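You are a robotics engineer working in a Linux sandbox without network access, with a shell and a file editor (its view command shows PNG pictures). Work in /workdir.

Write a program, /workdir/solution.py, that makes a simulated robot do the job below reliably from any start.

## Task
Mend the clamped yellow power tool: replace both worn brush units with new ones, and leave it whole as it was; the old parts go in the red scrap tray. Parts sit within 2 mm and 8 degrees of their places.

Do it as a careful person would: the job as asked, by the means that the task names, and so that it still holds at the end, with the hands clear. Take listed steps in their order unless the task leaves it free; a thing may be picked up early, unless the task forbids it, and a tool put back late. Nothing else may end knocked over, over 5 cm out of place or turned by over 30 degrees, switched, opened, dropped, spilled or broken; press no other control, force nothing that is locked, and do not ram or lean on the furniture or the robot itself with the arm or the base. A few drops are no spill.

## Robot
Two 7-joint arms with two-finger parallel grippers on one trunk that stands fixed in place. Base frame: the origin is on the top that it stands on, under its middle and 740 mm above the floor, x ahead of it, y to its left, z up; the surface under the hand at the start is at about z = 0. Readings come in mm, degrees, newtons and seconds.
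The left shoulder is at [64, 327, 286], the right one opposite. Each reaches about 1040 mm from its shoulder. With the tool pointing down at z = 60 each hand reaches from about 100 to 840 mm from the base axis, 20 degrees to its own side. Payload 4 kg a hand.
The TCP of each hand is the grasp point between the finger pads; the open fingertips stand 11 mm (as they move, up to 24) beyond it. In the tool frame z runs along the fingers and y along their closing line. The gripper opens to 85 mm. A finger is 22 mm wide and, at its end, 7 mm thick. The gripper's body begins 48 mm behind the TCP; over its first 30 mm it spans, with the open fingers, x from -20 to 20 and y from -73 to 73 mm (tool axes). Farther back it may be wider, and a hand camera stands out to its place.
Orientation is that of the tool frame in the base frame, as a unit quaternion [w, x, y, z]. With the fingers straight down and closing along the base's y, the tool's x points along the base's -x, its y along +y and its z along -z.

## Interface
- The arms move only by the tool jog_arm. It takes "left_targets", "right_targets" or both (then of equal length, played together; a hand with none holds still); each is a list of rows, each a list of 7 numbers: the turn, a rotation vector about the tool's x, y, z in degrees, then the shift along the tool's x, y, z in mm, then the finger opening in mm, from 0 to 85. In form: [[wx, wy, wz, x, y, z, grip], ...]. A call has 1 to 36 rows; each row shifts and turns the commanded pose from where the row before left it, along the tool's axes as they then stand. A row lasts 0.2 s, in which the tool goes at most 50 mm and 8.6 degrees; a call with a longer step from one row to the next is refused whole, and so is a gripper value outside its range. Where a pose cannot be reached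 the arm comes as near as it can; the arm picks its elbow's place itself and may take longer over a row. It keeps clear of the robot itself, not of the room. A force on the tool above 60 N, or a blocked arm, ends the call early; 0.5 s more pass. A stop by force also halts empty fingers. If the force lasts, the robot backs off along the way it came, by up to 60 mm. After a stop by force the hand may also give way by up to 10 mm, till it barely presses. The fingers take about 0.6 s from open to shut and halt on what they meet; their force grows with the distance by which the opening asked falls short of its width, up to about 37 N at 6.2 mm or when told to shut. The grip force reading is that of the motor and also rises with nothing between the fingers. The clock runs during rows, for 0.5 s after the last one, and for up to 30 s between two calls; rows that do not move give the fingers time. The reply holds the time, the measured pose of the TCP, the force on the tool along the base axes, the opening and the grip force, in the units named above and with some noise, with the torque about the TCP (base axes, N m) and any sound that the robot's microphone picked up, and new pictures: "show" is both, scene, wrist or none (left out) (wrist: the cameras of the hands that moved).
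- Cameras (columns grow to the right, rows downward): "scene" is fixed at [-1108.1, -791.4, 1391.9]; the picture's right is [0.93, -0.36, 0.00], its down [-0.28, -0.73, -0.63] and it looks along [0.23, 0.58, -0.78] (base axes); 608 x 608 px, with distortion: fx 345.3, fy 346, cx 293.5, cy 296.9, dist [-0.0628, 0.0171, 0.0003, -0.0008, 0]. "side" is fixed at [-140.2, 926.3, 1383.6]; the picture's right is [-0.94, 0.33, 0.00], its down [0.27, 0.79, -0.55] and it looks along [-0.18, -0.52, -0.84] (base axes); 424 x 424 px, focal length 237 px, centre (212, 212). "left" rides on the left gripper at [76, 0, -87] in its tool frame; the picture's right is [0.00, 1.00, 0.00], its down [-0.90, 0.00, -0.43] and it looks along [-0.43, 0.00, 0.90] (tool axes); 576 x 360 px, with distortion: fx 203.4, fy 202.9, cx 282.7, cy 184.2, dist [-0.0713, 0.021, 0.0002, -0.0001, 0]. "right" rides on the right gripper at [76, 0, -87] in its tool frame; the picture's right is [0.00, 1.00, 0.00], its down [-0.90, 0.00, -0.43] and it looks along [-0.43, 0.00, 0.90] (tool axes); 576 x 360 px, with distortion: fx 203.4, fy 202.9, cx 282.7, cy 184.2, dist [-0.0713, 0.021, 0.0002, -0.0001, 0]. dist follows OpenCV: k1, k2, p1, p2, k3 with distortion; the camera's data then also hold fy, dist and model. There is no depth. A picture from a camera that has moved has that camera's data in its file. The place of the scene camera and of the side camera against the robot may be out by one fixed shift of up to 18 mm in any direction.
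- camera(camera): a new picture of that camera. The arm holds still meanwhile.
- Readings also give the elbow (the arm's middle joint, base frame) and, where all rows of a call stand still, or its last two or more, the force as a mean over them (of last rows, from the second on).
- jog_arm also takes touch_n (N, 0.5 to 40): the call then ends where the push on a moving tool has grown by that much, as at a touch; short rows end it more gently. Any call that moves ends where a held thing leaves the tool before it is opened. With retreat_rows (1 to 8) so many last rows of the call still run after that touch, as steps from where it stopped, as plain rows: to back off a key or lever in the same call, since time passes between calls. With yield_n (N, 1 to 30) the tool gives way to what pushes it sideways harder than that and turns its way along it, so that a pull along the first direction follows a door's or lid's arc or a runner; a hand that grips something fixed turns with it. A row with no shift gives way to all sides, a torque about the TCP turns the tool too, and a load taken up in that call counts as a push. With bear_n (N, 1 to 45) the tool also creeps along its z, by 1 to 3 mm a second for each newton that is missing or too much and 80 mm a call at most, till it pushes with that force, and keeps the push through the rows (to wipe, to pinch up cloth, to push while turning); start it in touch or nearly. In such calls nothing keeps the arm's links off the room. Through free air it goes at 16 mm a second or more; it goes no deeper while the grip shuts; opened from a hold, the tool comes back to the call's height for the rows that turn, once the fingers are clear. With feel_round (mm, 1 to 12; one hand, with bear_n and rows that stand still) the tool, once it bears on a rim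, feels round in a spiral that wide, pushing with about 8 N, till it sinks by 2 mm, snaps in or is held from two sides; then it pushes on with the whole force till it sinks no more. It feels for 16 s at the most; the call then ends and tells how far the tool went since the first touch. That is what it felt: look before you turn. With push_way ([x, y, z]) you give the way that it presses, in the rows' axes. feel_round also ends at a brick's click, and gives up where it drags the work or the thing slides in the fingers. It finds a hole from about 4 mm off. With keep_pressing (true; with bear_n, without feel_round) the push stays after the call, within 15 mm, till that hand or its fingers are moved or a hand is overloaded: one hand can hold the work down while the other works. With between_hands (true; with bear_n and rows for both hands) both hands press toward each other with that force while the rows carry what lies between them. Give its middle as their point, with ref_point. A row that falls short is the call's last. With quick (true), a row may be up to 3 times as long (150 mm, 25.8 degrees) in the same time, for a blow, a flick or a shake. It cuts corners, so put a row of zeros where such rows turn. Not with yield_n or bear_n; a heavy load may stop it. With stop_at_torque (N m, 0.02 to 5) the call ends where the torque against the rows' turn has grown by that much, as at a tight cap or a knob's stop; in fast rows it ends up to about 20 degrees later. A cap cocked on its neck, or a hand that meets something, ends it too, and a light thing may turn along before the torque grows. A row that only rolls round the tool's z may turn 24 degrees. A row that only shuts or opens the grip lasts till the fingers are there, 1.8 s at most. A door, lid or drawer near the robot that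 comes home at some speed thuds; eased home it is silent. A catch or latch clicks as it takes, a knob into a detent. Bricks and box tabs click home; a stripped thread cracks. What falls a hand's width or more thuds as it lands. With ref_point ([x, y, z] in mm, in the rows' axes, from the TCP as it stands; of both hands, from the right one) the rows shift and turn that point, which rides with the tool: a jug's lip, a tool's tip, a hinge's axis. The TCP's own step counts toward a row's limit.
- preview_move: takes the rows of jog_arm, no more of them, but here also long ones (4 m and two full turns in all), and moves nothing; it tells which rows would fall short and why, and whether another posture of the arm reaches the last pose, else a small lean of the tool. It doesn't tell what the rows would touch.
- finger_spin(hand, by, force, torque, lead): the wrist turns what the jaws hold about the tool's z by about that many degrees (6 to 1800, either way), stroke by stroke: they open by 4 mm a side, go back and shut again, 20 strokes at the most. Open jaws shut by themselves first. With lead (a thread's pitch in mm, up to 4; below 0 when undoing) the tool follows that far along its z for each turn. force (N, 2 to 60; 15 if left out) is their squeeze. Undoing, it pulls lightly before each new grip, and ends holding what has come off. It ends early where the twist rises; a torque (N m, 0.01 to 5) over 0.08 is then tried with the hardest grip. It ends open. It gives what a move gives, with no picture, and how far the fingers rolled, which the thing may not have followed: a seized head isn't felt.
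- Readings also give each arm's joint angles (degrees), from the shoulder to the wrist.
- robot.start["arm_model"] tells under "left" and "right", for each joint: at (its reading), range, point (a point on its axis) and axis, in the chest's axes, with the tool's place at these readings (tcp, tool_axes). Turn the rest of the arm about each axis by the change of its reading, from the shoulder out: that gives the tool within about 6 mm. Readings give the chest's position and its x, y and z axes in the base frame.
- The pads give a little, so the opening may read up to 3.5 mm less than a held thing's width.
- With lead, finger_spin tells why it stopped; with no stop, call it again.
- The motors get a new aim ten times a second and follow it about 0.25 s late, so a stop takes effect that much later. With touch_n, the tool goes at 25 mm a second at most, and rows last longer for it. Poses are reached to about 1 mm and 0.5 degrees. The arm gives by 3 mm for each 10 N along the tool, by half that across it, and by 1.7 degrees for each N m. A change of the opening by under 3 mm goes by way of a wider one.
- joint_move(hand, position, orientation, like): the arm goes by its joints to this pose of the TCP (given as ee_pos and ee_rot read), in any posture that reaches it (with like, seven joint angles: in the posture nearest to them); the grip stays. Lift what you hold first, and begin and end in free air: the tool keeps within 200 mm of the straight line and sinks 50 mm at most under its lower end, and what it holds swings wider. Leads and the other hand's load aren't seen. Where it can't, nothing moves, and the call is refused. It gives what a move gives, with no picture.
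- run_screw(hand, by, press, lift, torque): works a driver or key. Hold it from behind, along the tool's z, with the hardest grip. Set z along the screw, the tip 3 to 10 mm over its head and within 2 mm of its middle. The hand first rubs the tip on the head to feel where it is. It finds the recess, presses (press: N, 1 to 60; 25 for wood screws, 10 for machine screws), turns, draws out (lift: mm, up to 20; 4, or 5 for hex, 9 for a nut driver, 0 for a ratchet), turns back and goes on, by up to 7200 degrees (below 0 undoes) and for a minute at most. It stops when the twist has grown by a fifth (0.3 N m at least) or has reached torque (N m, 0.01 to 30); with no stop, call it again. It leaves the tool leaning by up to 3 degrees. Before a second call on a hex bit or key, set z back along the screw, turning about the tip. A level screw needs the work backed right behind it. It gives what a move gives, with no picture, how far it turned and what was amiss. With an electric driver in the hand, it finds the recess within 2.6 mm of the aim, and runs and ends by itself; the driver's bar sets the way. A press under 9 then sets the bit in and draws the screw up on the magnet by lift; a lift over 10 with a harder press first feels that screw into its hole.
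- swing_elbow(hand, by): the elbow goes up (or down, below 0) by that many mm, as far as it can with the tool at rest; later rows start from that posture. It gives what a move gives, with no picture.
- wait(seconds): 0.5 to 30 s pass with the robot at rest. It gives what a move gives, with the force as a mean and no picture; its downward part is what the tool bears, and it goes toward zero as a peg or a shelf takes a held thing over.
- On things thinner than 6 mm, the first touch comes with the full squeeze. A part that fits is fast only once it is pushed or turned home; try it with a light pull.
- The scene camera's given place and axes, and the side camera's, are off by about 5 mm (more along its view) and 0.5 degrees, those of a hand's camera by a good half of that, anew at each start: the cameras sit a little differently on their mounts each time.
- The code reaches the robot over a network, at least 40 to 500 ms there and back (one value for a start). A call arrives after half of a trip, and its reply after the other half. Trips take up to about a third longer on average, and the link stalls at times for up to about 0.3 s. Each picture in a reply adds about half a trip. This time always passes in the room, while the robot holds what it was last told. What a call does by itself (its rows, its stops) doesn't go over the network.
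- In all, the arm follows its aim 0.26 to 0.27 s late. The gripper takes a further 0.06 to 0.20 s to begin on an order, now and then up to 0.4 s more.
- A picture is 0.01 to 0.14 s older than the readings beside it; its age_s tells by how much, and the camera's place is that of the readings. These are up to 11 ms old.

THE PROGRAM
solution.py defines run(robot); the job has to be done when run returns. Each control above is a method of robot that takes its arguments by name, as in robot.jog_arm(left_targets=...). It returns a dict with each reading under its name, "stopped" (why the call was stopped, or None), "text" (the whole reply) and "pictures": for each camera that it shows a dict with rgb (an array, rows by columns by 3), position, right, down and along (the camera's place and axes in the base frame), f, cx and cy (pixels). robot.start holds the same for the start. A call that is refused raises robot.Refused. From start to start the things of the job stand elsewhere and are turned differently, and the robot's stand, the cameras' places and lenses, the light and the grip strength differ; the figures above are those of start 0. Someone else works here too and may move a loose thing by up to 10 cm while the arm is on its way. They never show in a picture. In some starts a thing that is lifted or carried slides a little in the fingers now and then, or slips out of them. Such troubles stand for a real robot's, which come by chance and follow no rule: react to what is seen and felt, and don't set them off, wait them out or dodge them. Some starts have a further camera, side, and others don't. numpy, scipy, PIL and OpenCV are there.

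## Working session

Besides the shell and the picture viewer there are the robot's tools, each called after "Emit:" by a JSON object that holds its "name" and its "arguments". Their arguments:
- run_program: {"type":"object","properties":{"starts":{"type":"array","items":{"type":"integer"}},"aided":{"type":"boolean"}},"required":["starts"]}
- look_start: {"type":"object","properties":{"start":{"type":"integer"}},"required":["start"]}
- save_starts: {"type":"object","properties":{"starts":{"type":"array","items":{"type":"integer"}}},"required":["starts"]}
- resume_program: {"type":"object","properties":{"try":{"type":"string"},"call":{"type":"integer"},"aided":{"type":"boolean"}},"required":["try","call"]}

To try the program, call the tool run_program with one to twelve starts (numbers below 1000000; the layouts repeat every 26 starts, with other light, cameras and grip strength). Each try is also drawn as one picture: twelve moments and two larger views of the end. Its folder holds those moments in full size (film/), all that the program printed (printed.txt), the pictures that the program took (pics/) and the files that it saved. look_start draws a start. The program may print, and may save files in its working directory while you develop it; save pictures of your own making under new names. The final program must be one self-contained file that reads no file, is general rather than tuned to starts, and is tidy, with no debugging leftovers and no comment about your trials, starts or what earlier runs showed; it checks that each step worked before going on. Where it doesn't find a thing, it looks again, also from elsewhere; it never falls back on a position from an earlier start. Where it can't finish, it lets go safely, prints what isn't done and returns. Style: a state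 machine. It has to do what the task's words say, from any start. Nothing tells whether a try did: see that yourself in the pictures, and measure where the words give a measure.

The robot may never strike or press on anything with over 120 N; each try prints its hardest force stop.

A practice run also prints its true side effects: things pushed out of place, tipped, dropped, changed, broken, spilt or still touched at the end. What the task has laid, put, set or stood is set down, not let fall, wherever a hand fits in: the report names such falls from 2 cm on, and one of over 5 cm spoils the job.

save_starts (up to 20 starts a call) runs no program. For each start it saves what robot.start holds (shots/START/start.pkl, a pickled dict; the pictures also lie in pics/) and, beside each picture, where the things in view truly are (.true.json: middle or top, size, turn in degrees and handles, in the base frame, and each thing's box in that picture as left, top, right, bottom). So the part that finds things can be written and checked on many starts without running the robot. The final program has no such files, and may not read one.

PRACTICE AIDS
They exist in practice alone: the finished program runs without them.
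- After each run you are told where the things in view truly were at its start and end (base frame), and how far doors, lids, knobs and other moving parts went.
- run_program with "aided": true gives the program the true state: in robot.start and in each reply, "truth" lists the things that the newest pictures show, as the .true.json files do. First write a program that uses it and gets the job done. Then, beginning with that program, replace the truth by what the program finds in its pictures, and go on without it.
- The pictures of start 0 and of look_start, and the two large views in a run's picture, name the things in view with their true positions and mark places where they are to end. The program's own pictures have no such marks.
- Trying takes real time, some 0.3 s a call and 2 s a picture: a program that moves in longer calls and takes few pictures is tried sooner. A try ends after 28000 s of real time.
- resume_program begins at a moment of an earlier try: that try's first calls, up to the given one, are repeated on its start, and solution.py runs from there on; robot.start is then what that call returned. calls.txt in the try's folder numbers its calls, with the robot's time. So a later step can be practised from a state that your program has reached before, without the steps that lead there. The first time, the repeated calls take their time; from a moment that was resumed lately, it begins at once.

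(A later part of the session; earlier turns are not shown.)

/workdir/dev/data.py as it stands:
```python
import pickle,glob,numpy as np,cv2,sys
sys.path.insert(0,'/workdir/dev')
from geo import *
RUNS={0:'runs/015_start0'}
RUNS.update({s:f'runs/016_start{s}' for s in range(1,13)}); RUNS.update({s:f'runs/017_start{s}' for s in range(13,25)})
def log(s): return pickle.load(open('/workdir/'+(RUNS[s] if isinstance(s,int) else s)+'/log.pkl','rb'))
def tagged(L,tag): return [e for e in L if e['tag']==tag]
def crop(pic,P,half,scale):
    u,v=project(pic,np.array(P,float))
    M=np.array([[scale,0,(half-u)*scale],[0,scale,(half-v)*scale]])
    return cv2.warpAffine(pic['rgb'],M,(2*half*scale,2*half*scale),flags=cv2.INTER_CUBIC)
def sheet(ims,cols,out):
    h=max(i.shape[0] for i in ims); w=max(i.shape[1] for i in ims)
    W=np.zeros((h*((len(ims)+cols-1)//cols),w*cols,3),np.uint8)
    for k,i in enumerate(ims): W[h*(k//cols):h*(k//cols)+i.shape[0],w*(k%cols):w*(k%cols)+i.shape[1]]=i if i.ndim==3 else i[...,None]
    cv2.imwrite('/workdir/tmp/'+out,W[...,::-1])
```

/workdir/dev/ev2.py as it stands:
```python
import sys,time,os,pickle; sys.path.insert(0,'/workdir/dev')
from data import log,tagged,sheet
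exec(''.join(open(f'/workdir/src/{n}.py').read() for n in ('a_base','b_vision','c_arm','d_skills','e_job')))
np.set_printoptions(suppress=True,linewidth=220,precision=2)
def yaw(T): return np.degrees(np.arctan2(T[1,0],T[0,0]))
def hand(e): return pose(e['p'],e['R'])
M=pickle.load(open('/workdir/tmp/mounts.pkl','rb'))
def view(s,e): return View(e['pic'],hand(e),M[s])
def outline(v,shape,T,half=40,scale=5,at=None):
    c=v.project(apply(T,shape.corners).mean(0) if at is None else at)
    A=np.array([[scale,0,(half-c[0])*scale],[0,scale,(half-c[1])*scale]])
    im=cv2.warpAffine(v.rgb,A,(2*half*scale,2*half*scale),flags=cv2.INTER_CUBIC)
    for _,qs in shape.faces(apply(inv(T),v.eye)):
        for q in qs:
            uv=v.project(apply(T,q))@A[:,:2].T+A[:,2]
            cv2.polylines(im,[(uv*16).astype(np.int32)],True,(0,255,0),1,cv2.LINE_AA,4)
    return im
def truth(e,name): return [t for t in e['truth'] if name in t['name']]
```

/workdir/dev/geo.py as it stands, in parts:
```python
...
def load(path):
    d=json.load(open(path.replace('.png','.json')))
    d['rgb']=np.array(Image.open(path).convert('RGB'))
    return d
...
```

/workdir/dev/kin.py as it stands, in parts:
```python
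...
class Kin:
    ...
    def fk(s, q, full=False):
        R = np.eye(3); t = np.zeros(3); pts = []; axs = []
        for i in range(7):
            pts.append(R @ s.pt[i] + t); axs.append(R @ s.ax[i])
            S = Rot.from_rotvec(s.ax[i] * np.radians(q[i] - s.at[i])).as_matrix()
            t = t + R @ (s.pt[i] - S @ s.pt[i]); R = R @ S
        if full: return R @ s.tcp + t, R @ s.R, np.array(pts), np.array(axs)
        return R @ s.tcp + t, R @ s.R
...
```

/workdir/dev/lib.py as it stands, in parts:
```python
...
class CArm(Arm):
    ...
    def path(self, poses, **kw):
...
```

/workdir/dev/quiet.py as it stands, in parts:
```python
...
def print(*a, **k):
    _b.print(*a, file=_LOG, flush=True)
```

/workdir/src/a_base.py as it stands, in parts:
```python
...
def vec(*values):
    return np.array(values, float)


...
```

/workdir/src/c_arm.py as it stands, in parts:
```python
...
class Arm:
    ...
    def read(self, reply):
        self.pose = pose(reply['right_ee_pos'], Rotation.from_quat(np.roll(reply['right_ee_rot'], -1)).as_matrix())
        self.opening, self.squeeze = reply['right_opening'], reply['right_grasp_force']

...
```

```bash
cd /workdir; cut -c1-210 runs/021_start3/log.txt | head -215
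```

```text
== find_grinder cover=shut ['worn', 'worn'] scrapped=0 real 0 {}
   #2 t2 n4  [374.5  31.8 330.3] yaw 179.9 z[ 0.  0. -1.] f [0.7, -0.7, -0.4] open 85.4 0.1  
   #3 t4 n9  [229.   20.1 329.9] yaw 180.0 z[ 0.  0. -1.] f [-0.3, 0.6, 0.2] open 85.4 0.0  
   look 0 | new  [23.0, 156.0, 17.0] y-89.0 t0 | new  [22.0, 199.0, 17.0] y-81.0 t0 | tail [151.0, 5.0, 68.0] y-90.0 t0 | red  [31.0, -210.0, 11.0] y-93.0 t0
   #6 t6 n7  [230.2 -60.  329.5] yaw 179.9 z[ 0.  0. -1.] f [0.2, 0.7, 0.8] open 85.4 0.0  
   look 1 | new  [23.0, 156.0, 17.0] y-89.0 t0 | new  [22.0, 199.0, 17.0] y-81.0 t0 | tail [151.0, 5.0, 68.0] y-90.0 t0 | red  [31.0, -210.0, 11.0] y-93.0 t0
      scan tail cover 0.74 [152.   7.] | 0.49 [152.  85.]
      fit 2v [152.7   6.   82.3] yaw 90.1 z[0. 0. 1.] q 0.99 moved [-0.9 -0.5  0. ]
== survey cover=shut ['worn', 'worn'] scrapped=0 real 14 {}
   #9 t9 n7  [192.7  10.8 329.8] yaw -180.0 z[-0.  0. -1.] f [0.4, 0.0, -0.5] open 85.4 0.0  
   #10 t12 n9  [193.7  10.8 172.4] yaw 179.9 z[-0.  0. -1.] f [0.4, -0.5, 0.0] open 85.4 0.0  
   look 2 | tail [151.0, 5.0, 68.0] y-90.0 t0 | red  [31.0, -210.0, 11.0] y-93.0 t0
      previews refused 2 right hand would fall short: row 17 (row 17: joint 4, 7 at its end (1 is at the shoulder); short by 5.0 mm and 2.0 degrees; no clear posture reaches the last po
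   #15 t16 n16  [153.3 -29.7 172.8] yaw 90.5 z[-0. -0. -1.] f [0.8, 0.3, -1.2] open 85.4 0.1  
   look 3 | tail [151.0, 5.0, 68.0] y-90.0 t0 | red  [31.0, -210.0, 11.0] y-93.0 t0
   #18 t18 n6  [153.6 -29.1 233.2] yaw 90.5 z[-0. -0. -1.] f [0.3, 0.2, 1.3] open 85.4 0.0  
   #19 t22 n16  [143.2  11.  231.6] yaw 1.3 z[-0.25  0.17 -0.95] f [-0.1, 0.3, -0.7] open 85.4 0.0  
   look 4 | new  [23.0, 156.0, 17.0] y-89.0 t0 | new  [22.0, 199.0, 17.0] y-81.0 t0 | tail [151.0, 5.0, 68.0] y-90.0 t0 | red  [31.0, -210.0, 11.0] y-93.0 t0
   #22 t26 n16  [153.2 -43.1 233.1] yaw 90.2 z[-0.    0.26 -0.97] f [-0.8, 0.3, 0.1] open 85.4 0.1  
   #23 t28 n7  [152.6 -45.3 152.6] yaw 90.1 z[-0.    0.26 -0.97] f [-0.1, -0.3, -0.5] open 85.4 0.0  
   look 5 | new  [23.0, 156.0, 17.0] y-89.0 t0 | tail [151.0, 5.0, 68.0] y-90.0 t0 | red  [31.0, -210.0, 11.0] y-93.0 t0
   #26 t30 n7  [153.5   6.9 152. ] yaw 89.9 z[ 0.  0. -1.] f [0.8, -0.3, 0.7] open 85.4 0.1  
   #27 t32 n5  [153.    5.5 130.4] yaw 89.9 z[-0.  0. -1.] f [-0.9, 0.4, -0.1] open 85.4 0.0  
   #28 t33 n3 {'touch_n': 8} [152.3   6.4 123.5] yaw 89.9 z[-0.  0. -1.] f [0.2, -0.3, -0.8] open 85.4 0.1  
   look 6 | new  [23.0, 156.0, 17.0] y-89.0 t0 | tail [151.0, 5.0, 68.0] y-90.0 t0 | red  [31.0, -210.0, 11.0] y-93.0 t0
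      calibrate 1555
      fit 5v [150.9   5.8  81.9] yaw 90.0 z[0. 0. 1.] q 0.97 moved [-0.3  1.8 -0.4]
      scan new brush unit 0.55 [116. 167.] | 0.55 [107.  94.] | 0.54 [172. 113.] | 0.53 [438. 256.] | 0.52 [121.  35.] | 0.52 [131. 113.]
      scan new brush unit 0.58 [448. 259.] | 0.58 [172. 129.] | 0.54 [126. 128.] | 0.54 [315. 327.] | 0.53 [120.  15.] | 0.51 [115. 180.]
      scan new brush unit 0.56 [182. 130.] | 0.55 [127.  45.] | 0.54 [126.  12.] | 0.53 [132. 126.] | 0.53 [313. 323.] | 0.52 [126. -11.]
      scan new brush unit 0.54 [435.  69.] | 0.53 [116.  30.] | 0.52 [120. 111.] | 0.51 [117.   9.] | 0.51 [142.  50.]
      scan new brush unit 0.65 [ 19. 200.] | 0.64 [ 22. 155.] | 0.57 [181.  99.] | 0.51 [105.  26.] | 0.51 [106. 128.]
      scan new brush unit 0.58 [176. 130.] | 0.57 [122. 129.] | 0.55 [436.  74.] | 0.54 [433. -24.] | 0.53 [116.  45.] | 0.53 [117.  14.]
      scan new brush unit 0.57 [119. 101.] | 0.54 [179. 101.] | 0.50 [148. 116.]
      scan scrap tray 
      scan scrap tray 
      scan scrap tray 
      scan scrap tray 
      scan scrap tray 0.74 [  33. -207.]
      scan scrap tray 
      scan scrap tray 
== open_cover cover=shut ['worn', 'worn'] scrapped=0 real 90 {'new ': [[448.0, 260.0, 0.0], [436.0, 76.0, 0.0], [315.0, 325.0, -0.0]], 'scra': [[33.0, -207.0, 0.0]]}
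   #31 t57 n2  [151.1   6.  123.7] yaw 89.9 z[ 0.  0. -1.] f [0.4, 0.0, -0.3] open 85.4 0.1  
   #32 t59 n5 {'touch_n': 8} [150.7   5.9 107.3] yaw 89.9 z[-0.  0. -1.] f [-0.6, 0.8, -0.6] open 85.4 0.0  
   #33 t61 n9 {'touch_n': 4} [150.2   5.7  77.3] yaw 89.9 z[-0.  0. -1.] f [-0.7, -0.6, -0.5] open 85.4 0.0  
   #34 t63 n3  [151.2   6.   77.6] yaw 89.9 z[ 0. -0. -1.] f [2.7, -0.8, 0.4] open 57.8 29.5  
   #35 t64 n2  [151.2   6.   77.6] yaw 89.9 z[ 0. -0. -1.] f [0.9, 0.0, 0.4] open 57.8 29.8  
   look 7 | tail [151.0, 5.0, 68.0] y-90.0 t0 | red  [31.0, -210.0, 11.0] y-93.0 t0
      fit 1v [151.1   6.2  82.2] yaw 89.7 z[ 0.01 -0.02  1.  ] q 0.91 moved [0.2 0.1 0.1]
   #37 t66 n6  [151.5   6.6  91.7] yaw 89.9 z[ 0.  0. -1.] f [0.0, -0.1, -0.6] open 57.8 29.3  heard: pop
   #38 t68 n5  [150.    5.4 111.5] yaw 89.9 z[-0.  0. -1.] f [-0.2, 0.2, -0.5] open 57.8 29.5  
== set_aside cover=astray ['worn', 'worn'] scrapped=0 real 145 {'new ': [[448.0, 260.0, 0.0], [436.0, 76.0, 0.0], [315.0, 325.0, -0.0]], 'scra': [[33.0, -207.0, 0.0]]}
   #40 t70 n5  [150.6   5.3 128.6] yaw 89.9 z[-0.  0. -1.] f [-0.4, 0.1, -0.5] open 57.8 29.3  
   #41 t74 n17  [ 360.3 -359.8  130.2] yaw 90.3 z[ 0.02 -0.01 -1.  ] f [0.4, 0.6, -0.4] open 57.8 30.1  
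   #42 t76 n19 {'touch_n': 8} [ 361.6 -360.8   98.5] yaw 90.3 z[ 0.02 -0.01 -1.  ] f [-0.5, -0.1, -0.3] open 45.2 0.1 stopped in row 9 (right hand): the held  
== fetch_cover cover=astray ['worn', 'worn'] scrapped=0 real 164 {'tail': [[361.0, -360.0, 0.0], [361.0, -360.0, 56.0]], 'new ': [[448.0, 260.0, 0.0], [436.0, 76.0, 0.0], [315.0, 325.0, -0.0]], 'scra': [[33.0, 
   #44 t77 n4  [ 361.9 -361.1  110.2] yaw 90.3 z[ 0.02 -0.01 -1.  ] f [0.7, 0.3, -0.1] open 45.2 0.0  
   #45 t81 n16  [ 396.1 -360.6  110. ] yaw 179.8 z[-0. -0. -1.] f [-0.5, 0.2, -0.5] open 45.2 0.1  
   #46 t83 n5 {'touch_n': 8} [ 397.1 -360.1   95.2] yaw 179.8 z[-0. -0. -1.] f [-0.4, 0.5, 0.1] open 45.2 0.0  
   look 8 | tail [349.0, -293.0, 12.0] y-94.0 t0
      match tail cover 
      scan tail cover 0.84 [ 347. -293.]
   #49 t85 n4  [ 395.8 -360.3  110.1] yaw 179.8 z[-0. -0. -1.] f [0.6, 0.7, -0.5] open 45.2 0.1  
   #50 t87 n3  [ 395.8 -360.3  110. ] yaw 179.8 z[-0. -0. -1.] f [-0.6, -0.3, 0.2] open 85.2 0.0  
   #51 t90 n16  [ 347.2 -293.8  110.7] yaw 90.2 z[-0.  0. -1.] f [0.4, 1.2, 0.7] open 85.2 0.0  
   #52 t93 n10 {'touch_n': 8} [ 345.3 -292.1   67.8] yaw 90.2 z[-0.  0. -1.] f [0.2, 0.1, -0.4] open 85.2 0.1  
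   look 9 | tail [349.0, -293.0, 12.0] y-94.0 t0 | red  [31.0, -210.0, 11.0] y-93.0 t0
      match tail cover 0.85 [ 347.5 -293.    26.3] yaw 90.0 z[0. 0. 1.]
      fit 2v [ 348.6 -291.6   25.4] yaw 85.7 z[0. 0. 1.] q 0.96 moved [ 1.3 -1.2 -0.9]
   #54 t94 n3  [ 348.8 -290.9   66.7] yaw 85.7 z[-0.  0. -1.] f [-0.1, 0.4, -0.9] open 85.2 0.1  
   #55 t98 n13 {'touch_n': 4} [ 349.8 -291.9   21.8] yaw 85.8 z[-0.  0. -1.] f [0.3, 0.9, -0.4] open 85.2 0.2  
   look 10 | tail [349.0, -293.0, 12.0] y-94.0 t0 | red  [31.0, -210.0, 11.0] y-93.0 t0
      fit 1v [ 348.7 -291.4   25.4] yaw 85.6 z[0. 0. 1.] q 0.93 moved [ 0.2 -0.1  0. ]
   #57 t100 n3  [ 349.4 -293.1   21.9] yaw 85.8 z[-0.  0. -1.] f [0.0, 0.2, -0.3] open 57.8 29.9  
   #58 t100 n2  [ 349.4 -293.1   21.9] yaw 85.8 z[-0.  0. -1.] f [0.4, -0.1, 0.1] open 57.8 29.5  
   #59 t102 n5  [ 350.2 -291.9   36.9] yaw 85.8 z[-0.  0. -1.] f [0.3, -0.1, -0.3] open 57.8 29.9  
== set_aside cover=astray ['worn', 'worn'] scrapped=0 real 221 {'new ': [[448.0, 260.0, 0.0], [436.0, 76.0, 0.0], [315.0, 325.0, -0.0]], 'scra': [[33.0, -207.0, 0.0]]}
   #61 t103 n3  [ 349.3 -291.4   44.7] yaw 85.8 z[-0.  0. -1.] f [0.1, 1.0, -1.3] open 57.8 29.4  
   #62 t105 n7  [ 359.9 -360.7   44.3] yaw 90.2 z[-0.  0. -1.] f [-0.4, -0.3, -0.6] open 57.8 29.8  
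   #63 t108 n12 {'touch_n': 3} [ 359.8 -361.    21.8] yaw 90.2 z[-0.  0. -1.] f [-0.6, 0.2, 0.3] open 57.8 29.6 stopped in row 10 (right hand): the forc 
   #64 t110 n3  [ 359.8 -361.    21.7] yaw 90.2 z[-0.  0. -1.] f [-0.3, -0.5, -0.5] open 73.8 0.1  
   #65 t112 n6  [ 360.7 -360.6   51.5] yaw 90.2 z[-0.  0. -1.] f [0.0, -0.2, -0.4] open 73.8 0.0  
== check_pockets cover=parked ['worn', 'worn'] scrapped=0 real 243 {'tail': [[360.0, -360.0, 0.0]], 'new ': [[448.0, 260.0, 0.0], [436.0, 76.0, 0.0], [315.0, 325.0, -0.0]], 'scra': [[33.0, -207.0, 0.0]]}
   #67 t114 n8  [ 359.1 -360.8  149. ] yaw 90.2 z[-0.  0. -1.] f [-0.3, 0.0, 0.6] open 73.8 0.0  
   #68 t118 n16  [151.6 -28.3 149.2] yaw 90.1 z[ 0. -0. -1.] f [0.2, -1.5, -0.5] open 73.8 0.0  
   look 11 | tail [360.0, -360.0, 12.0] y-90.0 t0 | worn [168.0, 17.0, 59.0] y-90.0 t0 | worn [134.0, 17.0, 59.0] y90.0 t0 | red  [31.0, -210.0, 11.0] y-93.0 t0
      content worn
      content worn
== pull_unit cover=parked ['worn', 'worn'] scrapped=0 real 256 {'tail': [[360.0, -360.0, 0.0]], 'new ': [[448.0, 260.0, 0.0], [436.0, 76.0, 0.0], [315.0, 325.0, -0.0]], 'scra': [[33.0, -207.0, 0.0]]}
   #71 t119 n3  [151.7 -28.6 149.1] yaw 89.6 z[ 0. -0. -1.] f [-0.5, -0.4, 0.6] open 30.1 0.0  
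   #72 t123 n16  [173.6  18.  149.8] yaw 179.4 z[-0.    0.01 -1.  ] f [-0.2, -0.2, 0.2] open 30.1 0.1  
   #73 t125 n5  [172.8  17.7 129.6] yaw 179.5 z[ 0. -0. -1.] f [0.4, 0.3, 0.2] open 30.1 0.2  
   #74 t127 n6 {'touch_n': 8} [172.6  17.6 106.3] yaw 179.7 z[ 0. -0. -1.] f [-1.3, -0.2, 0.4] open 30.1 0.1  
   #75 t128 n6 {'touch_n': 4} [171.6  17.   87.1] yaw -179.9 z[ 0.  0. -1.] f [0.4, -0.5, 0.1] open 30.1 0.0  
   #76 t130 n3  [171.6  17.   87.2] yaw -179.9 z[ 0.  0. -1.] f [0.7, 0.0, 0.6] open 15.8 27.4  
   #77 t131 n2  [171.6  17.   87.2] yaw -179.9 z[ 0.  0. -1.] f [-0.1, 0.9, 0.1] open 15.8 27.3  
   #78 t133 n6  [172.7  18.1 100.1] yaw -179.9 z[ 0.  0. -1.] f [1.1, -0.1, 0.4] open 15.8 27.6  
== scrap_unit cover=parked ['empty', 'worn'] scrapped=0 real 283 {'tail': [[360.0, -360.0, 0.0]], 'new ': [[448.0, 260.0, 0.0], [436.0, 76.0, 0.0], [315.0, 325.0, -0.0]], 'scra': [[33.0, -207.0, 0.0]]}
      previews refused 1 right hand would fall short: row 15, 16, 17, 18, 19 (row 15: joint 4 at its end (1 is at the shoulder); short by 9.0 mm and 0.0 degrees; no clear posture reache
   #81 t135 n6  [173.1  17.7 145.8] yaw -179.9 z[ 0.  0. -1.] f [-0.4, -0.9, -0.8] open 15.8 27.7  
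   #82 t138 n12  [  43.4 -182.6  146.5] yaw -178.0 z[ 0.24 -0.24 -0.94] f [-0.5, 0.4, 0.0] open 15.8 27.3  
   #83 t139 n4  [  44.4 -183.2  130.7] yaw -178.1 z[ 0.24 -0.24 -0.94] f [0.5, -0.5, 0.0] open 15.8 27.1  
   #84 t141 n8 {'touch_n': 8} [  44.5 -182.5   97.7] yaw -178.1 z[ 0.24 -0.24 -0.94] f [0.0, 0.2, 0.3] open 15.8 27.2  
   look 12 | tail [360.0, -360.0, 12.0] y-90.0 t0 | worn [48.0, -190.0, 69.0] y-92.0 t20 | worn [134.0, 17.0, 59.0] y90.0 t0 | red  [31.0, -210.0, 11.0] y-93.0 t0
      match scrap tray 0.81 [  33.1 -207.3   22. ] yaw 90.0 z[0. 0. 1.]
      soot 0
      previews refused 8 right hand would fall short: row 7, 11, 13, 15, 17, 19 (row 7: joint 4 at its end (1 is at the shoulder); short by 4.0 mm and 2.0 degrees; no clear posture reac
   #95 t144 n4  [  44.5 -199.3   97.5] yaw -177.7 z[ 0.27 -0.27 -0.93] f [0.3, 0.3, -0.5] open 15.8 27.7  
   #96 t146 n8 {'touch_n': 8} [  44.8 -199.5   68. ] yaw -177.7 z[ 0.26 -0.27 -0.93] f [0.7, 0.7, -0.7] open 15.8 27.9  
   #97 t148 n12 {'touch_n': 3} [  45.4 -200.3   47.6] yaw -177.7 z[ 0.26 -0.27 -0.93] f [-0.8, 0.0, 1.2] open 15.8 27.8 stopped in row 9 (right hand): the force 
   #98 t150 n3  [  45.5 -200.3   47.5] yaw -177.7 z[ 0.26 -0.27 -0.93] f [-0.1, -0.1, 1.1] open 31.7 0.1  
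   #99 t152 n6  [  37.6 -192.9   74.7] yaw -177.8 z[ 0.26 -0.27 -0.93] f [-0.1, 1.6, -0.4] open 31.7 0.0  
== check_tray cover=parked ['empty', 'worn'] scrapped=0 real 331 {'tail': [[360.0, -360.0, 0.0]], 'new ': [[448.0, 260.0, 0.0], [436.0, 76.0, 0.0], [315.0, 325.0, -0.0]], 'worn': [[50.0, -207.0, 4.0]], 'scra': 
   #101 t154 n5  [  36.6 -193.    94. ] yaw -177.8 z[ 0.26 -0.27 -0.93] f [0.2, -0.4, 0.7] open 31.7 0.0  
   #102 t154 n7  [  43.6 -195.5   95. ] yaw -178.7 z[ 0.21 -0.2  -0.96] f [0.0, -0.8, -0.4] open 31.7 0.0  
== check_tray cover=parked ['empty', 'worn'] scrapped=0 real 336 {'tail': [[360.0, -360.0, 0.0]], 'new ': [[448.0, 260.0, 0.0], [436.0, 76.0, 0.0], [315.0, 325.0, -0.0]], 'worn': [[50.0, -207.0, 4.0]], 'scra': 
      previews refused 1 right hand would fall short: row 3, 11, 17 (row 3: joint 4 at its end (1 is at the shoulder); short by 4.0 mm and 1.0 degrees; no clear posture reaches the last
   #105 t156 n2  [  44.8 -196.1   97.1] yaw -178.8 z[ 0.21 -0.2  -0.96] f [-0.1, 0.3, 0.6] open 31.7 0.1  
   #106 t157 n4  [  44.8 -183.8   96.7] yaw -178.3 z[ 0.24 -0.24 -0.94] f [-0.3, -0.1, -0.1] open 31.7 0.0  
   look 13 | tail [360.0, -360.0, 12.0] y-90.0 t0 | worn [53.0, -214.0, 17.0] y-90.0 t0 | worn [134.0, 17.0, 59.0] y90.0 t0 | red  [31.0, -210.0, 11.0] y-93.0 t0
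      match scrap tray 0.80 [  33.6 -212.6   22. ] yaw 90.0 z[0. 0. 1.]
      soot 415
== check_pockets cover=parked ['empty', 'worn'] scrapped=1 real 342 {'tail': [[360.0, -360.0, 0.0]], 'new ': [[448.0, 260.0, 0.0], [436.0, 76.0, 0.0], [315.0, 325.0, -0.0]], 'worn': [[50.0, -207.0, 4.0]], 'scra
   #109 t159 n6  [  44.7 -183.5  149.6] yaw -178.4 z[ 0.24 -0.24 -0.94] f [0.3, 0.5, 0.0] open 31.7 0.1  
   #110 t163 n16  [152.2 -28.9 149.4] yaw 89.8 z[-0.   -0.01 -1.  ] f [0.2, 0.5, -0.2] open 31.7 0.0  
   look 14 | tail [360.0, -360.0, 12.0] y-90.0 t0 | worn [134.0, 17.0, 59.0] y90.0 t0 | red  [31.0, -210.0, 11.0] y-93.0 t0
      content empty
      content worn
== pull_unit cover=parked ['empty', 'worn'] scrapped=1 real 354 {'tail': [[360.0, -360.0, 0.0]], 'new ': [[448.0, 260.0, 0.0], [436.0, 76.0, 0.0], [315.0, 325.0, -0.0]], 'worn': [[50.0, -207.0, 4.0]], 'scra': [
   #113 t165 n3  [152.2 -29.  149.4] yaw 89.8 z[-0.   -0.01 -1.  ] f [-0.4, -0.5, -0.3] open 30.4 0.1  
   #114 t168 n16  [130.   16.7 149.5] yaw 179.7 z[ 0.  0. -1.] f [0.2, 0.1, 0.7] open 30.4 0.1  
   #115 t170 n5  [130.9  16.7 129.4] yaw 179.7 z[ 0.  0. -1.] f [0.3, 0.5, 0.4] open 30.4 0.0  
   #116 t172 n6 {'touch_n': 8} [130.1  16.2 106. ] yaw -179.9 z[-0. -0. -1.] f [0.0, 0.2, 1.2] open 30.4 0.0  
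   #117 t174 n6 {'touch_n': 4} [130.8  16.6  85.4] yaw -179.9 z[-0. -0. -1.] f [-0.3, -0.8, -1.0] open 30.4 0.0  
   #118 t175 n3  [130.9  16.6  85.3] yaw -179.9 z[-0. -0. -1.] f [0.3, 0.7, 0.3] open 16.0 29.6  
   #119 t176 n2  [130.9  16.6  85.3] yaw -179.9 z[-0. -0. -1.] f [0.5, -0.4, 0.3] open 16.0 29.6  
   #120 t178 n6  [130.2  16.4 100.9] yaw -179.9 z[-0. -0. -1.] f [0.0, 0.7, -0.6] open 16.0 29.4  
== scrap_unit cover=parked ['empty', 'empty'] scrapped=1 real 378 {'tail': [[360.0, -360.0, 0.0]], 'new ': [[448.0, 260.0, 0.0], [436.0, 76.0, 0.0], [315.0, 325.0, -0.0]], 'worn': [[50.0, -207.0, 4.0]], 'scra':
      previews refused 1 right hand would fall short: row 14, 15, 16, 17, 18 (row 14: joint 4 at its end (1 is at the shoulder); short by 5.0 mm and 0.0 degrees; no clear posture reache
   #123 t180 n6  [130.3  15.5 139.4] yaw -179.9 z[-0. -0. -1.] f [0.5, -0.5, 0.3] open 16.0 30.3  
   #124 t183 n11  [  68.8 -180.6  140.5] yaw 179.9 z[ 0.   -0.34 -0.94] f [0.1, 0.1, -1.0] open 16.0 29.6  
   #125 t184 n4  [  69.2 -179.9  130.3] yaw 179.9 z[-0.   -0.34 -0.94] f [0.0, 0.0, 0.9] open 16.0 29.7  
   #126 t187 n10 {'touch_n': 8} [  68.2 -181.    88.4] yaw 179.9 z[-0.   -0.34 -0.94] f [-0.1, 0.7, -0.4] open 16.0 29.9  
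   look 15 | tail [360.0, -360.0, 12.0] y-90.0 t0 | worn [53.0, -214.0, 17.0] y-90.0 t0 | worn [71.0, -190.0, 63.0] y90.0 t20 | red  [31.0, -210.0, 11.0] y-93.0 t0
      match scrap tray 0.75 [  28.5 -212.6   22. ] yaw 90.0 z[0. 0. 1.]
      soot 362
      previews refused 8 right hand would fall short: row 6, 7, 8, 9, 10, 11, 12, 13, 14, 15, 17, 19 (row 6: joint 4 at its end (1 is at the shoulder); short by 4.0 mm and 1.0 degrees; 
   #137 t190 n7  [   3.5 -205.4   89.7] yaw -178.0 z[ 0.26 -0.27 -0.93] f [0.3, 0.4, 0.3] open 16.0 29.7  
   #138 t192 n6 {'touch_n': 8} [   2.2 -205.3   64.8] yaw -178.0 z[ 0.26 -0.27 -0.93] f [-0.5, -0.2, 0.8] open 16.0 29.7  
   #139 t194 n12 {'touch_n': 3} [   3.7 -205.4   43. ] yaw -178.0 z[ 0.26 -0.27 -0.93] f [0.1, -0.2, 1.6] open 16.0 30.1 stopped in row 10 (right hand): the forc 
   #140 t196 n3  [   3.4 -204.1   42.9] yaw -178.0 z[ 0.26 -0.27 -0.93] f [0.1, 0.1, -0.6] open 32.1 0.0  
   #141 t198 n6  [  -6.6 -197.3   70.1] yaw -178.0 z[ 0.27 -0.27 -0.93] f [-0.6, 1.0, 0.3] open 32.1 0.0  
== check_tray cover=parked ['empty', 'empty'] scrapped=1 real 430 {'tail': [[360.0, -360.0, 0.0]], 'new ': [[448.0, 260.0, 0.0], [436.0, 76.0, 0.0], [315.0, 325.0, -0.0]], 'worn': [[12.0, -213.0, 4.0]], 'scra':
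      previews refused 2 right hand would fall short: row 6, 7, 8, 9, 10, 11, 12, 13, 14, 15, 16, 17 (row 6: joint 4 at its end (1 is at the shoulder); short by 4.0 mm and 1.0 degrees; 
   #145 t200 n5  [  -4.9 -198.2   97.3] yaw -177.9 z[ 0.27 -0.27 -0.93] f [-1.3, -0.1, -0.2] open 32.1 0.1  
   #146 t201 n6  [  38.8 -189.    96.6] yaw -177.8 z[ 0.25 -0.24 -0.94] f [0.4, -0.8, -0.3] open 32.1 0.0  
   look 16 | tail [360.0, -360.0, 12.0] y-90.0 t0 | worn [53.0, -214.0, 17.0] y-90.0 t0 | worn [18.0, -215.0, 17.0] y90.0 t0 | red  [31.0, -210.0, 11.0] y-93.0 t0
      match scrap tray 0.78 [  33.8 -207.4   22. ] yaw 90.0 z[0. 0. 1.]
      soot 842
== check_pockets cover=parked ['empty', 'empty'] scrapped=2 real 439 {'tail': [[360.0, -360.0, 0.0]], 'new ': [[448.0, 260.0, 0.0], [436.0, 76.0, 0.0], [315.0, 325.0, -0.0]], 'worn': [[12.0, -213.0, 4.0]], 'scr
   #149 t203 n6  [  38.4 -187.7  150.2] yaw -177.7 z[ 0.25 -0.24 -0.94] f [0.2, -0.2, -0.4] open 32.1 0.0  
   #150 t207 n16  [151.3 -28.2 149.7] yaw 90.1 z[ 0.  0. -1.] f [0.5, 0.3, -0.3] open 32.1 0.1  
   look 17 | tail [360.0, -360.0, 12.0] y-90.0 t0 | red  [31.0, -210.0, 11.0] y-93.0 t0
      content empty
      content empty
== fetch_unit cover=parked ['empty', 'empty'] scrapped=2 real 453 {'tail': [[360.0, -360.0, 0.0]], 'new ': [[448.0, 260.0, 0.0], [436.0, 76.0, 0.0], [315.0, 325.0, -0.0]], 'worn': [[12.0, -213.0, 4.0]], 'scra':
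      previews refused 8 right hand would fall short: row 14, 15, 16, 17, 18, 19 (row 14: joint 4 at its end (1 is at the shoulder); short by 21.0 mm and 12.0 degrees; no clear posture 
   #161 t212 n17  [495.7 236.6 154.4] yaw -179.6 z[-0.23  0.25 -0.94] f [-1.2, 0.2, 0.3] open 32.1 0.0 stopped in row 16 (right hand): the arm  
== fetch_unit cover=parked ['empty', 'empty'] scrapped=2 real 472 {'tail': [[360.0, -360.0, 0.0]], 'new ': [[448.0, 260.0, 0.0], [436.0, 76.0, 0.0], [315.0, 325.0, -0.0]], 'worn': [[12.0, -213.0, 4.0]], 'scra':
      previews refused 1 right hand would fall short: row 13, 14, 15, 16, 17, 18 (row 13: joint 4 at its end (1 is at the shoulder); short by 3.0 mm and 1.0 degrees; another posture of 
   #164 t214 n6  [481.4 245.4 138.6] yaw 178.9 z[-0.15  0.25 -0.96] f [-3.2, -1.8, 4.0] open 36.5 0.1 stopped in row 5 (right hand): the force 
== fetch_unit cover=parked ['empty', 'empty'] scrapped=2 real 478 {'tail': [[360.0, -360.0, 0.0]], 'new ': [[448.0, 260.0, 0.0], [436.0, 76.0, 0.0], [315.0, 325.0, -0.0]], 'worn': [[12.0, -213.0, 4.0]], 'scra':
      previews refused 1 right hand would fall short: row 16 (row 16: joint 4 at its end (1 is at the shoulder); short by 4.0 mm and 1.0 degrees; another posture of the arm reaches the 
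   #167 t216 n6  [469.7 249.7 112.7] yaw 179.6 z[-0.14  0.26 -0.96] f [-22.1, -9.4, 27.8] open 34.4 3.2  
== fetch_unit cover=parked ['empty', 'empty'] scrapped=2 real 485 {'tail': [[360.0, -360.0, 0.0]], 'new ': [[448.0, 260.0, 0.0], [436.0, 76.0, 0.0], [315.0, 325.0, -0.0]], 'worn': [[12.0, -213.0, 4.0]], 'scra':
      previews refused 3 right hand would fall short: row 10, 11, 12, 13, 15, 16, 17 (row 10: joint 4 at its end (1 is at the shoulder); short by 3.0 mm and 1.0 degrees; no clear postur
   #172 t218 n6  [482.6 249.3 128.4] yaw -178.0 z[-0.23  0.25 -0.94] f [-4.5, -2.1, 3.6] open 32.2 0.1 stopped in row 4 (right hand): the force 
== fetch_unit cover=parked ['empty', 'empty'] scrapped=2 real 491 {'tail': [[360.0, -360.0, 0.0]], 'new ': [[448.0, 260.0, 0.0], [436.0, 76.0, 0.0], [315.0, 325.0, -0.0]], 'worn': [[12.0, -213.0, 4.0]], 'scra':
      previews refused 1 right hand would fall short: row 16 (row 16: joint 4 at its end (1 is at the shoulder); short by 3.0 mm and 1.0 degrees; another posture of the arm reaches the 
   #175 t220 n5  [473.3 254.9 116.4] yaw -178.5 z[-0.2   0.25 -0.95] f [-24.6, -14.9, 31.9] open 35.3 4.1  
== fetch_unit cover=parked ['empty', 'empty'] scrapped=2 real 496 {'tail': [[360.0, -360.0, 0.0]], 'new ': [[448.0, 260.0, 0.0], [436.0, 76.0, 0.0], [315.0, 325.0, -0.0]], 'worn': [[12.0, -213.0, 4.0]], 'scra':
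      previews refused 1 right hand would fall short: row 16 (row 16: joint 4 at its end (1 is at the shoulder); short by 4.0 mm and 1.0 degrees; no clear posture reaches the last pose 
   #178 t221 n5  [467.4 257.2 112. ] yaw -179.2 z[-0.16  0.26 -0.95] f [-3.7, -2.6, 5.2] open 33.4 0.0 stopped in row 4 (right hand): the force 
== fetch_unit cover=parked ['empty', 'empty'] scrapped=2 real 499 {'tail': [[360.0, -360.0, 0.0]], 'new ': [[448.0, 260.0, 0.0], [436.0, 76.0, 0.0], [315.0, 325.0, -0.0]], 'worn': [[12.0, -213.0, 4.0]], 'scra':
   #180 t228 n7  [467.8 262.4 115.7] yaw -179.1 z[-0.03  0.01 -1.  ] f [-19.7, 0.3, 10.2] open 32.4 1.0  
== fetch_unit cover=parked ['empty', 'empty'] scrapped=2 real 516 {'tail': [[360.0, -360.0, 0.0]], 'new ': [[448.0, 260.0, 0.0], [436.0, 76.0, 0.0], [315.0, 325.0, -0.0]], 'worn': [[12.0, -213.0, 4.0]], 'scra':
   #182 t229 n4  [467.8 262.4 115.7] yaw -179.1 z[-0.03  0.01 -1.  ] f [-19.1, -0.7, 10.2] open 32.4 0.4  
== fetch_unit cover=parked ['empty', 'empty'] scrapped=2 real 519 {'tail': [[360.0, -360.0, 0.0]], 'new ': [[448.0, 260.0, 0.0], [436.0, 76.0, 0.0], [315.0, 325.0, -0.0]], 'worn': [[12.0, -213.0, 4.0]], 'scra':
   #184 t231 n4  [473.3 262.8 123.6] yaw -179.3 z[-0.    0.01 -1.  ] f [-31.4, -2.8, 20.9] open 33.7 3.9  
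== fetch_unit cover=parked ['empty', 'empty'] scrapped=2 real 523 {'tail': [[360.0, -360.0, 0.0]], 'new ': [[448.0, 260.0, 0.0], [436.0, 76.0, 0.0], [315.0, 325.0, -0.0]], 'worn': [[12.0, -213.0, 4.0]], 'scra':
   #186 t232 n4  [473.5 262.6 123.7] yaw -179.2 z[-0.01  0.01 -1.  ] f [-34.7, -0.3, 20.6] open 33.7 3.0  
== fetch_unit cover=parked ['empty', 'empty'] scrapped=2 real 526 {'tail': [[360.0, -360.0, 0.0]], 'new ': [[448.0, 260.0, 0.0], [436.0, 76.0, 0.0], [315.0, 325.0, -0.0]], 'worn': [[12.0, -213.0, 4.0]], 'scra':
      previews refused 1 right hand would fall short: row 16 (row 16: joint 4 at its end (1 is at the shoulder); short by 3.0 mm and 0.0 degrees; another posture of the arm reaches the 
   #189 t234 n5  [459.9 261.9 103.3] yaw -179.3 z[-0.05  0.01 -1.  ] f [0.5, 1.5, -0.1] open 31.0 0.0 stopped in row 5 (right hand): the arm w 
== fetch_unit cover=parked ['empty', 'empty'] scrapped=2 real 531 {'tail': [[360.0, -360.0, 0.0]], 'new ': [[448.0, 260.0, 0.0], [436.0, 76.0, 0.0], [315.0, 325.0, -0.0]], 'worn': [[12.0, -213.0, 4.0]], 'scra':
   #190 t235 n7  [459.9 262.  103.4] yaw -179.1 z[-0.05  0.01 -1.  ] f [-0.2, 0.0, 1.3] open 31.0 0.1 stopped in row 1 (right hand): the held  
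```

View /workdir/runs/021_start3/film.png

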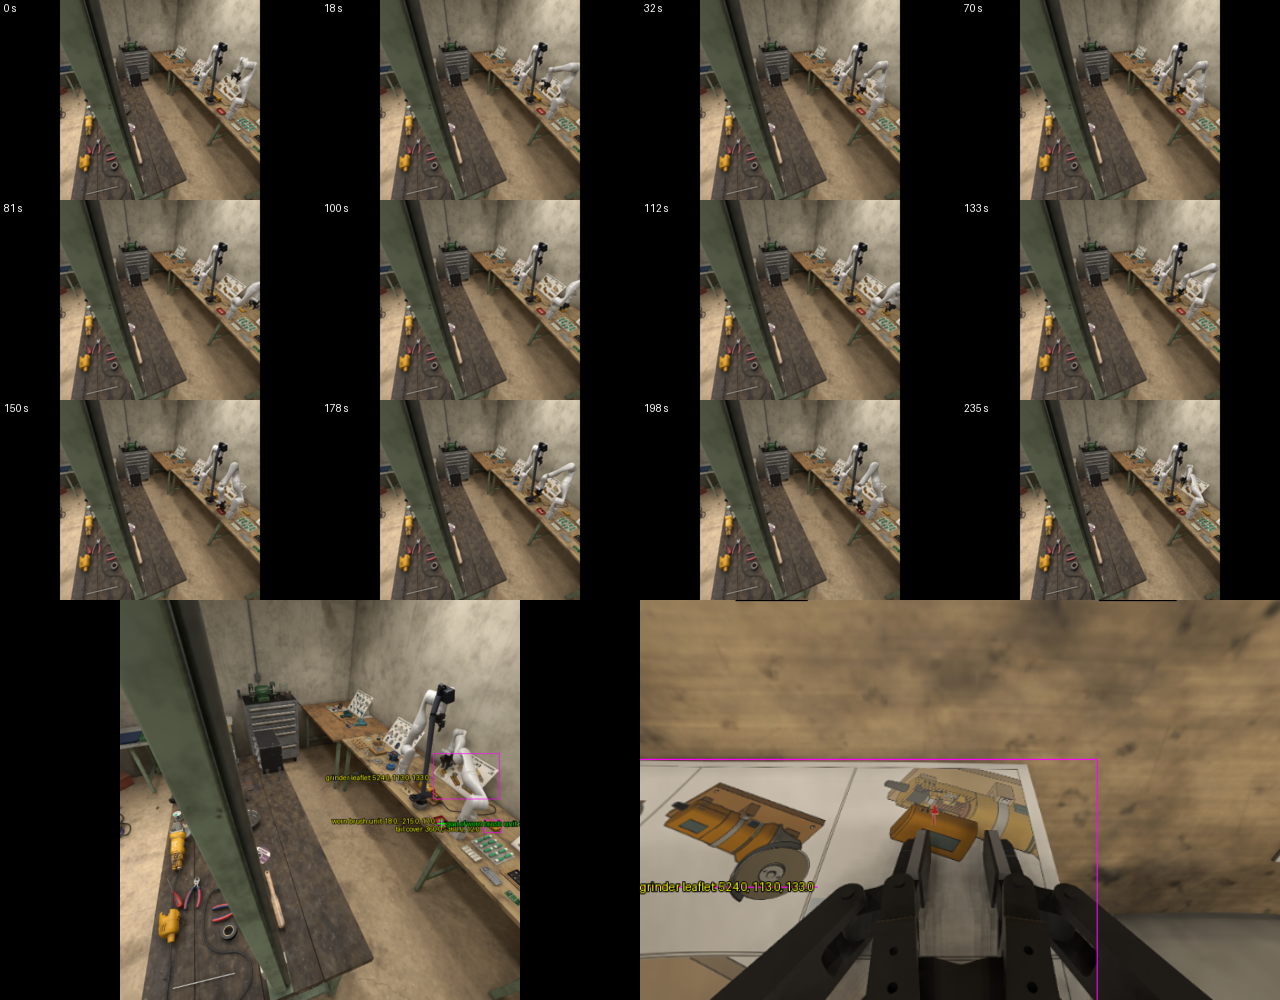

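```bash
cd /workdir; cat dev/kin.py | head -60; grep -n "left the\|held" runs/021_start3/calls.txt | head; python3 - <<'EOF'
import sys; sys.path.insert(0,'/workdir/dev')
from data import *
import numpy as np
np.set_printoptions(suppress=True,precision=2,linewidth=200)
L=log(3)
for e in L[:7]+tagged(L,'scrap'): print(e['tag'],e['p'],e['R'][:,0],e['R'][:,2])
import pickle,glob
f=sorted(glob.glob('/workdir/shots/*/start.pkl'))[0]; S=pickle.load(open(f,'rb'))
m=S['arm_model']['right']
print(m if not isinstance(m,dict) else {k:v for k,v in m.items()})
EOF
```

```text
import numpy as np, pickle
from scipy.spatial.transform import Rotation as Rot
from scipy.optimize import least_squares
class Kin:
    def __init__(s, start, hand):
        m = start['arm_model'][hand]
        s.at = np.array(m['at']); s.lim = np.array(m['range']); s.off = np.array(start['chest position'])
        s.pt = np.array(m['point']) + s.off; s.ax = np.array(m['axis']); s.ax /= np.linalg.norm(s.ax, axis=1)[:, None]
        s.tcp = np.array(m['tcp']) + s.off; s.R = np.array(m['tool_axes']).T
    def fk(s, q, full=False):
        R = np.eye(3); t = np.zeros(3); pts = []; axs = []
        for i in range(7):
            pts.append(R @ s.pt[i] + t); axs.append(R @ s.ax[i])
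            S = Rot.from_rotvec(s.ax[i] * np.radians(q[i] - s.at[i])).as_matrix()
            t = t + R @ (s.pt[i] - S @ s.pt[i]); R = R @ S
        if full: return R @ s.tcp + t, R @ s.R, np.array(pts), np.array(axs)
        return R @ s.tcp + t, R @ s.R
    def ik(s, p, R, q0, w=0.02):
        q0 = np.array(q0, float)
        def f(q):
            a, B = s.fk(q)
            return np.r_[a - p, Rot.from_matrix(R.T @ B).as_rotvec(degrees=True) * 3, w * (q - q0)]
        r = least_squares(f, np.clip(q0, s.lim[:, 0] + 1, s.lim[:, 1] - 1), bounds=(s.lim[:, 0], s.lim[:, 1]))
        return r.x, np.linalg.norm(r.fun[:6])
survey [230.1 -19.8 299.9] [-1. -0.  0.] [-0.  0. -1.]
cal [188.5  10.3 169.7] [-1. -0.  0.] [-0.  0. -1.]
cal [201.4 -37.6 136.9] [-0.82 -0.27  0.51] [-0.58  0.36 -0.73]
cal [228.4  20.2 124.4] [-0.74  0.04  0.67] [-0.67 -0.08 -0.74]
cal [150.3 -30.2 169.6] [-0.  1.  0.] [ 0.  0. -1.]
cal [110.2  10.2 169.5] [1. 0. 0.] [ 0. -0. -1.]
cover_near [149.8   5.  122.7] [-0.  1. -0.] [ 0. -0. -1.]
scrap [  46.9 -186.8   91.9] [-1. -0. -0.] [ 0.   -0.37 -0.93]
scrap [  14.5 -186.6   89.9] [-1. -0.  0.] [ 0.   -0.38 -0.93]
{'at': [43.01, 16.31, 0.13, 79.84, -0.04, 83.85, 137.11], 'range': [[-175.0, 175.0], [-126.0, 126.0], [-175.0, 175.0], [2.0, 145.0], [-175.0, 175.0], [-117.0, 117.0], [-175.0, 175.0]], 'point': [[60.0, -330.0, -128.3], [63.7, -333.9, 0.0], [111.2, -298.3, 201.9], [150.1, -253.3, 403.9], [297.6, -107.6, 381.5], [374.6, -35.8, 370.2], [374.5, -35.7, 202.7]], 'axis': [[0.0, 0.0, 1.0], [-0.6822, 0.7312, 0.0], [-0.2053, -0.1916, -0.9598], [-0.6806, 0.7327, -0.0006], [-0.7285, -0.6766, 0.1072], [-0.6805, 0.7327, 0.0001], [0.0001, 0.0, 1.0]], 'slides': [False, False, False, False, False, False, False], 'tcp': [374.5, -35.7, 60.7], 'tool_axes': [[-1.0, 0.0001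, 0.0001], [0.0001, 1.0, 0.0], [-0.0001, 0.0, -1.0]]}
```

```bash
cd /workdir; cat > tmp/t7.py <<'EOF'
exec(open('/workdir/dev/ev2.py').read())
import glob
from kin import Kin
S=pickle.load(open(sorted(glob.glob('/workdir/shots/*/start.pkl'))[0],'rb'))
K=Kin(S,'right')
for q4 in (120,135,140,145):
    q=K.at.copy(); q[3]=q4; p,R,pts,ax=K.fk(q,True); print(q4,norm(pts[5]-pts[1]),pts[1],norm(pts[5]-p))
SH=vec(63.6,-333.9,285.7)
def d(p,z): return norm(vec(*p)-309.5*vec(*z)-SH)
print('p1 cal',d((201.4,-37.6,136.9),(-.58,.36,-.73)),'scrap',d((46.9,-186.8,91.9),(0,-.37,-.93)),d((48,-205,42),(0,-.37,-.93)),d((14,-205,42),(0,-.37,-.93)))
print('now',d((44.5,-182.5,97.7),(.24,-.24,-.94)),d((45.4,-200.3,47.6),(.26,-.27,-.93)),d((43.6,-195.5,95),(.21,-.2,-.96)),d((3.7,-205.4,43),(.26,-.27,-.93)),'rolled',d((191,-64,152),(0,.5,-.87)),'park',d((360,-360,22),(0,0,-1)),d((330,-330,22),(0,0,-1)))
L=pickle.load(open('/workdir/runs/021_start3/log.pkl','rb'))
sheet([L[i]['pic']['rgb'] for i in (0,1,4,5,8,9,12,15,16)],3,'recap.png')
EOF
python3 tmp/t7.py; sed -n 40,44p runs/021_start3/calls.txt
```

```text
120 378.9886262439615 [  63.6 -333.9  285.7] 309.50003231017604
135 298.0729681183037 [  63.6 -333.9  285.7] 309.50003231017604
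140 270.6615837220052 [  63.6 -333.9  285.7] 309.50003231017604
145 243.33190795256215 [  63.6 -333.9  285.7] 309.500032310176
p1 cal 375.25465849873194 scrap 278.5029253885854 247.87521144721185 252.30719460609916
now 265.03937764038005 243.65955008987436 242.21778717716003 258.2875710327541 rolled 218.7879149427591 park 301.05117505168454 270.3364755263337
40 69.5 s jog_arm
41 73.5 s jog_arm
42 75.7 s jog_arm
43 75.8 s preview_move
44 77.2 s jog_arm
```

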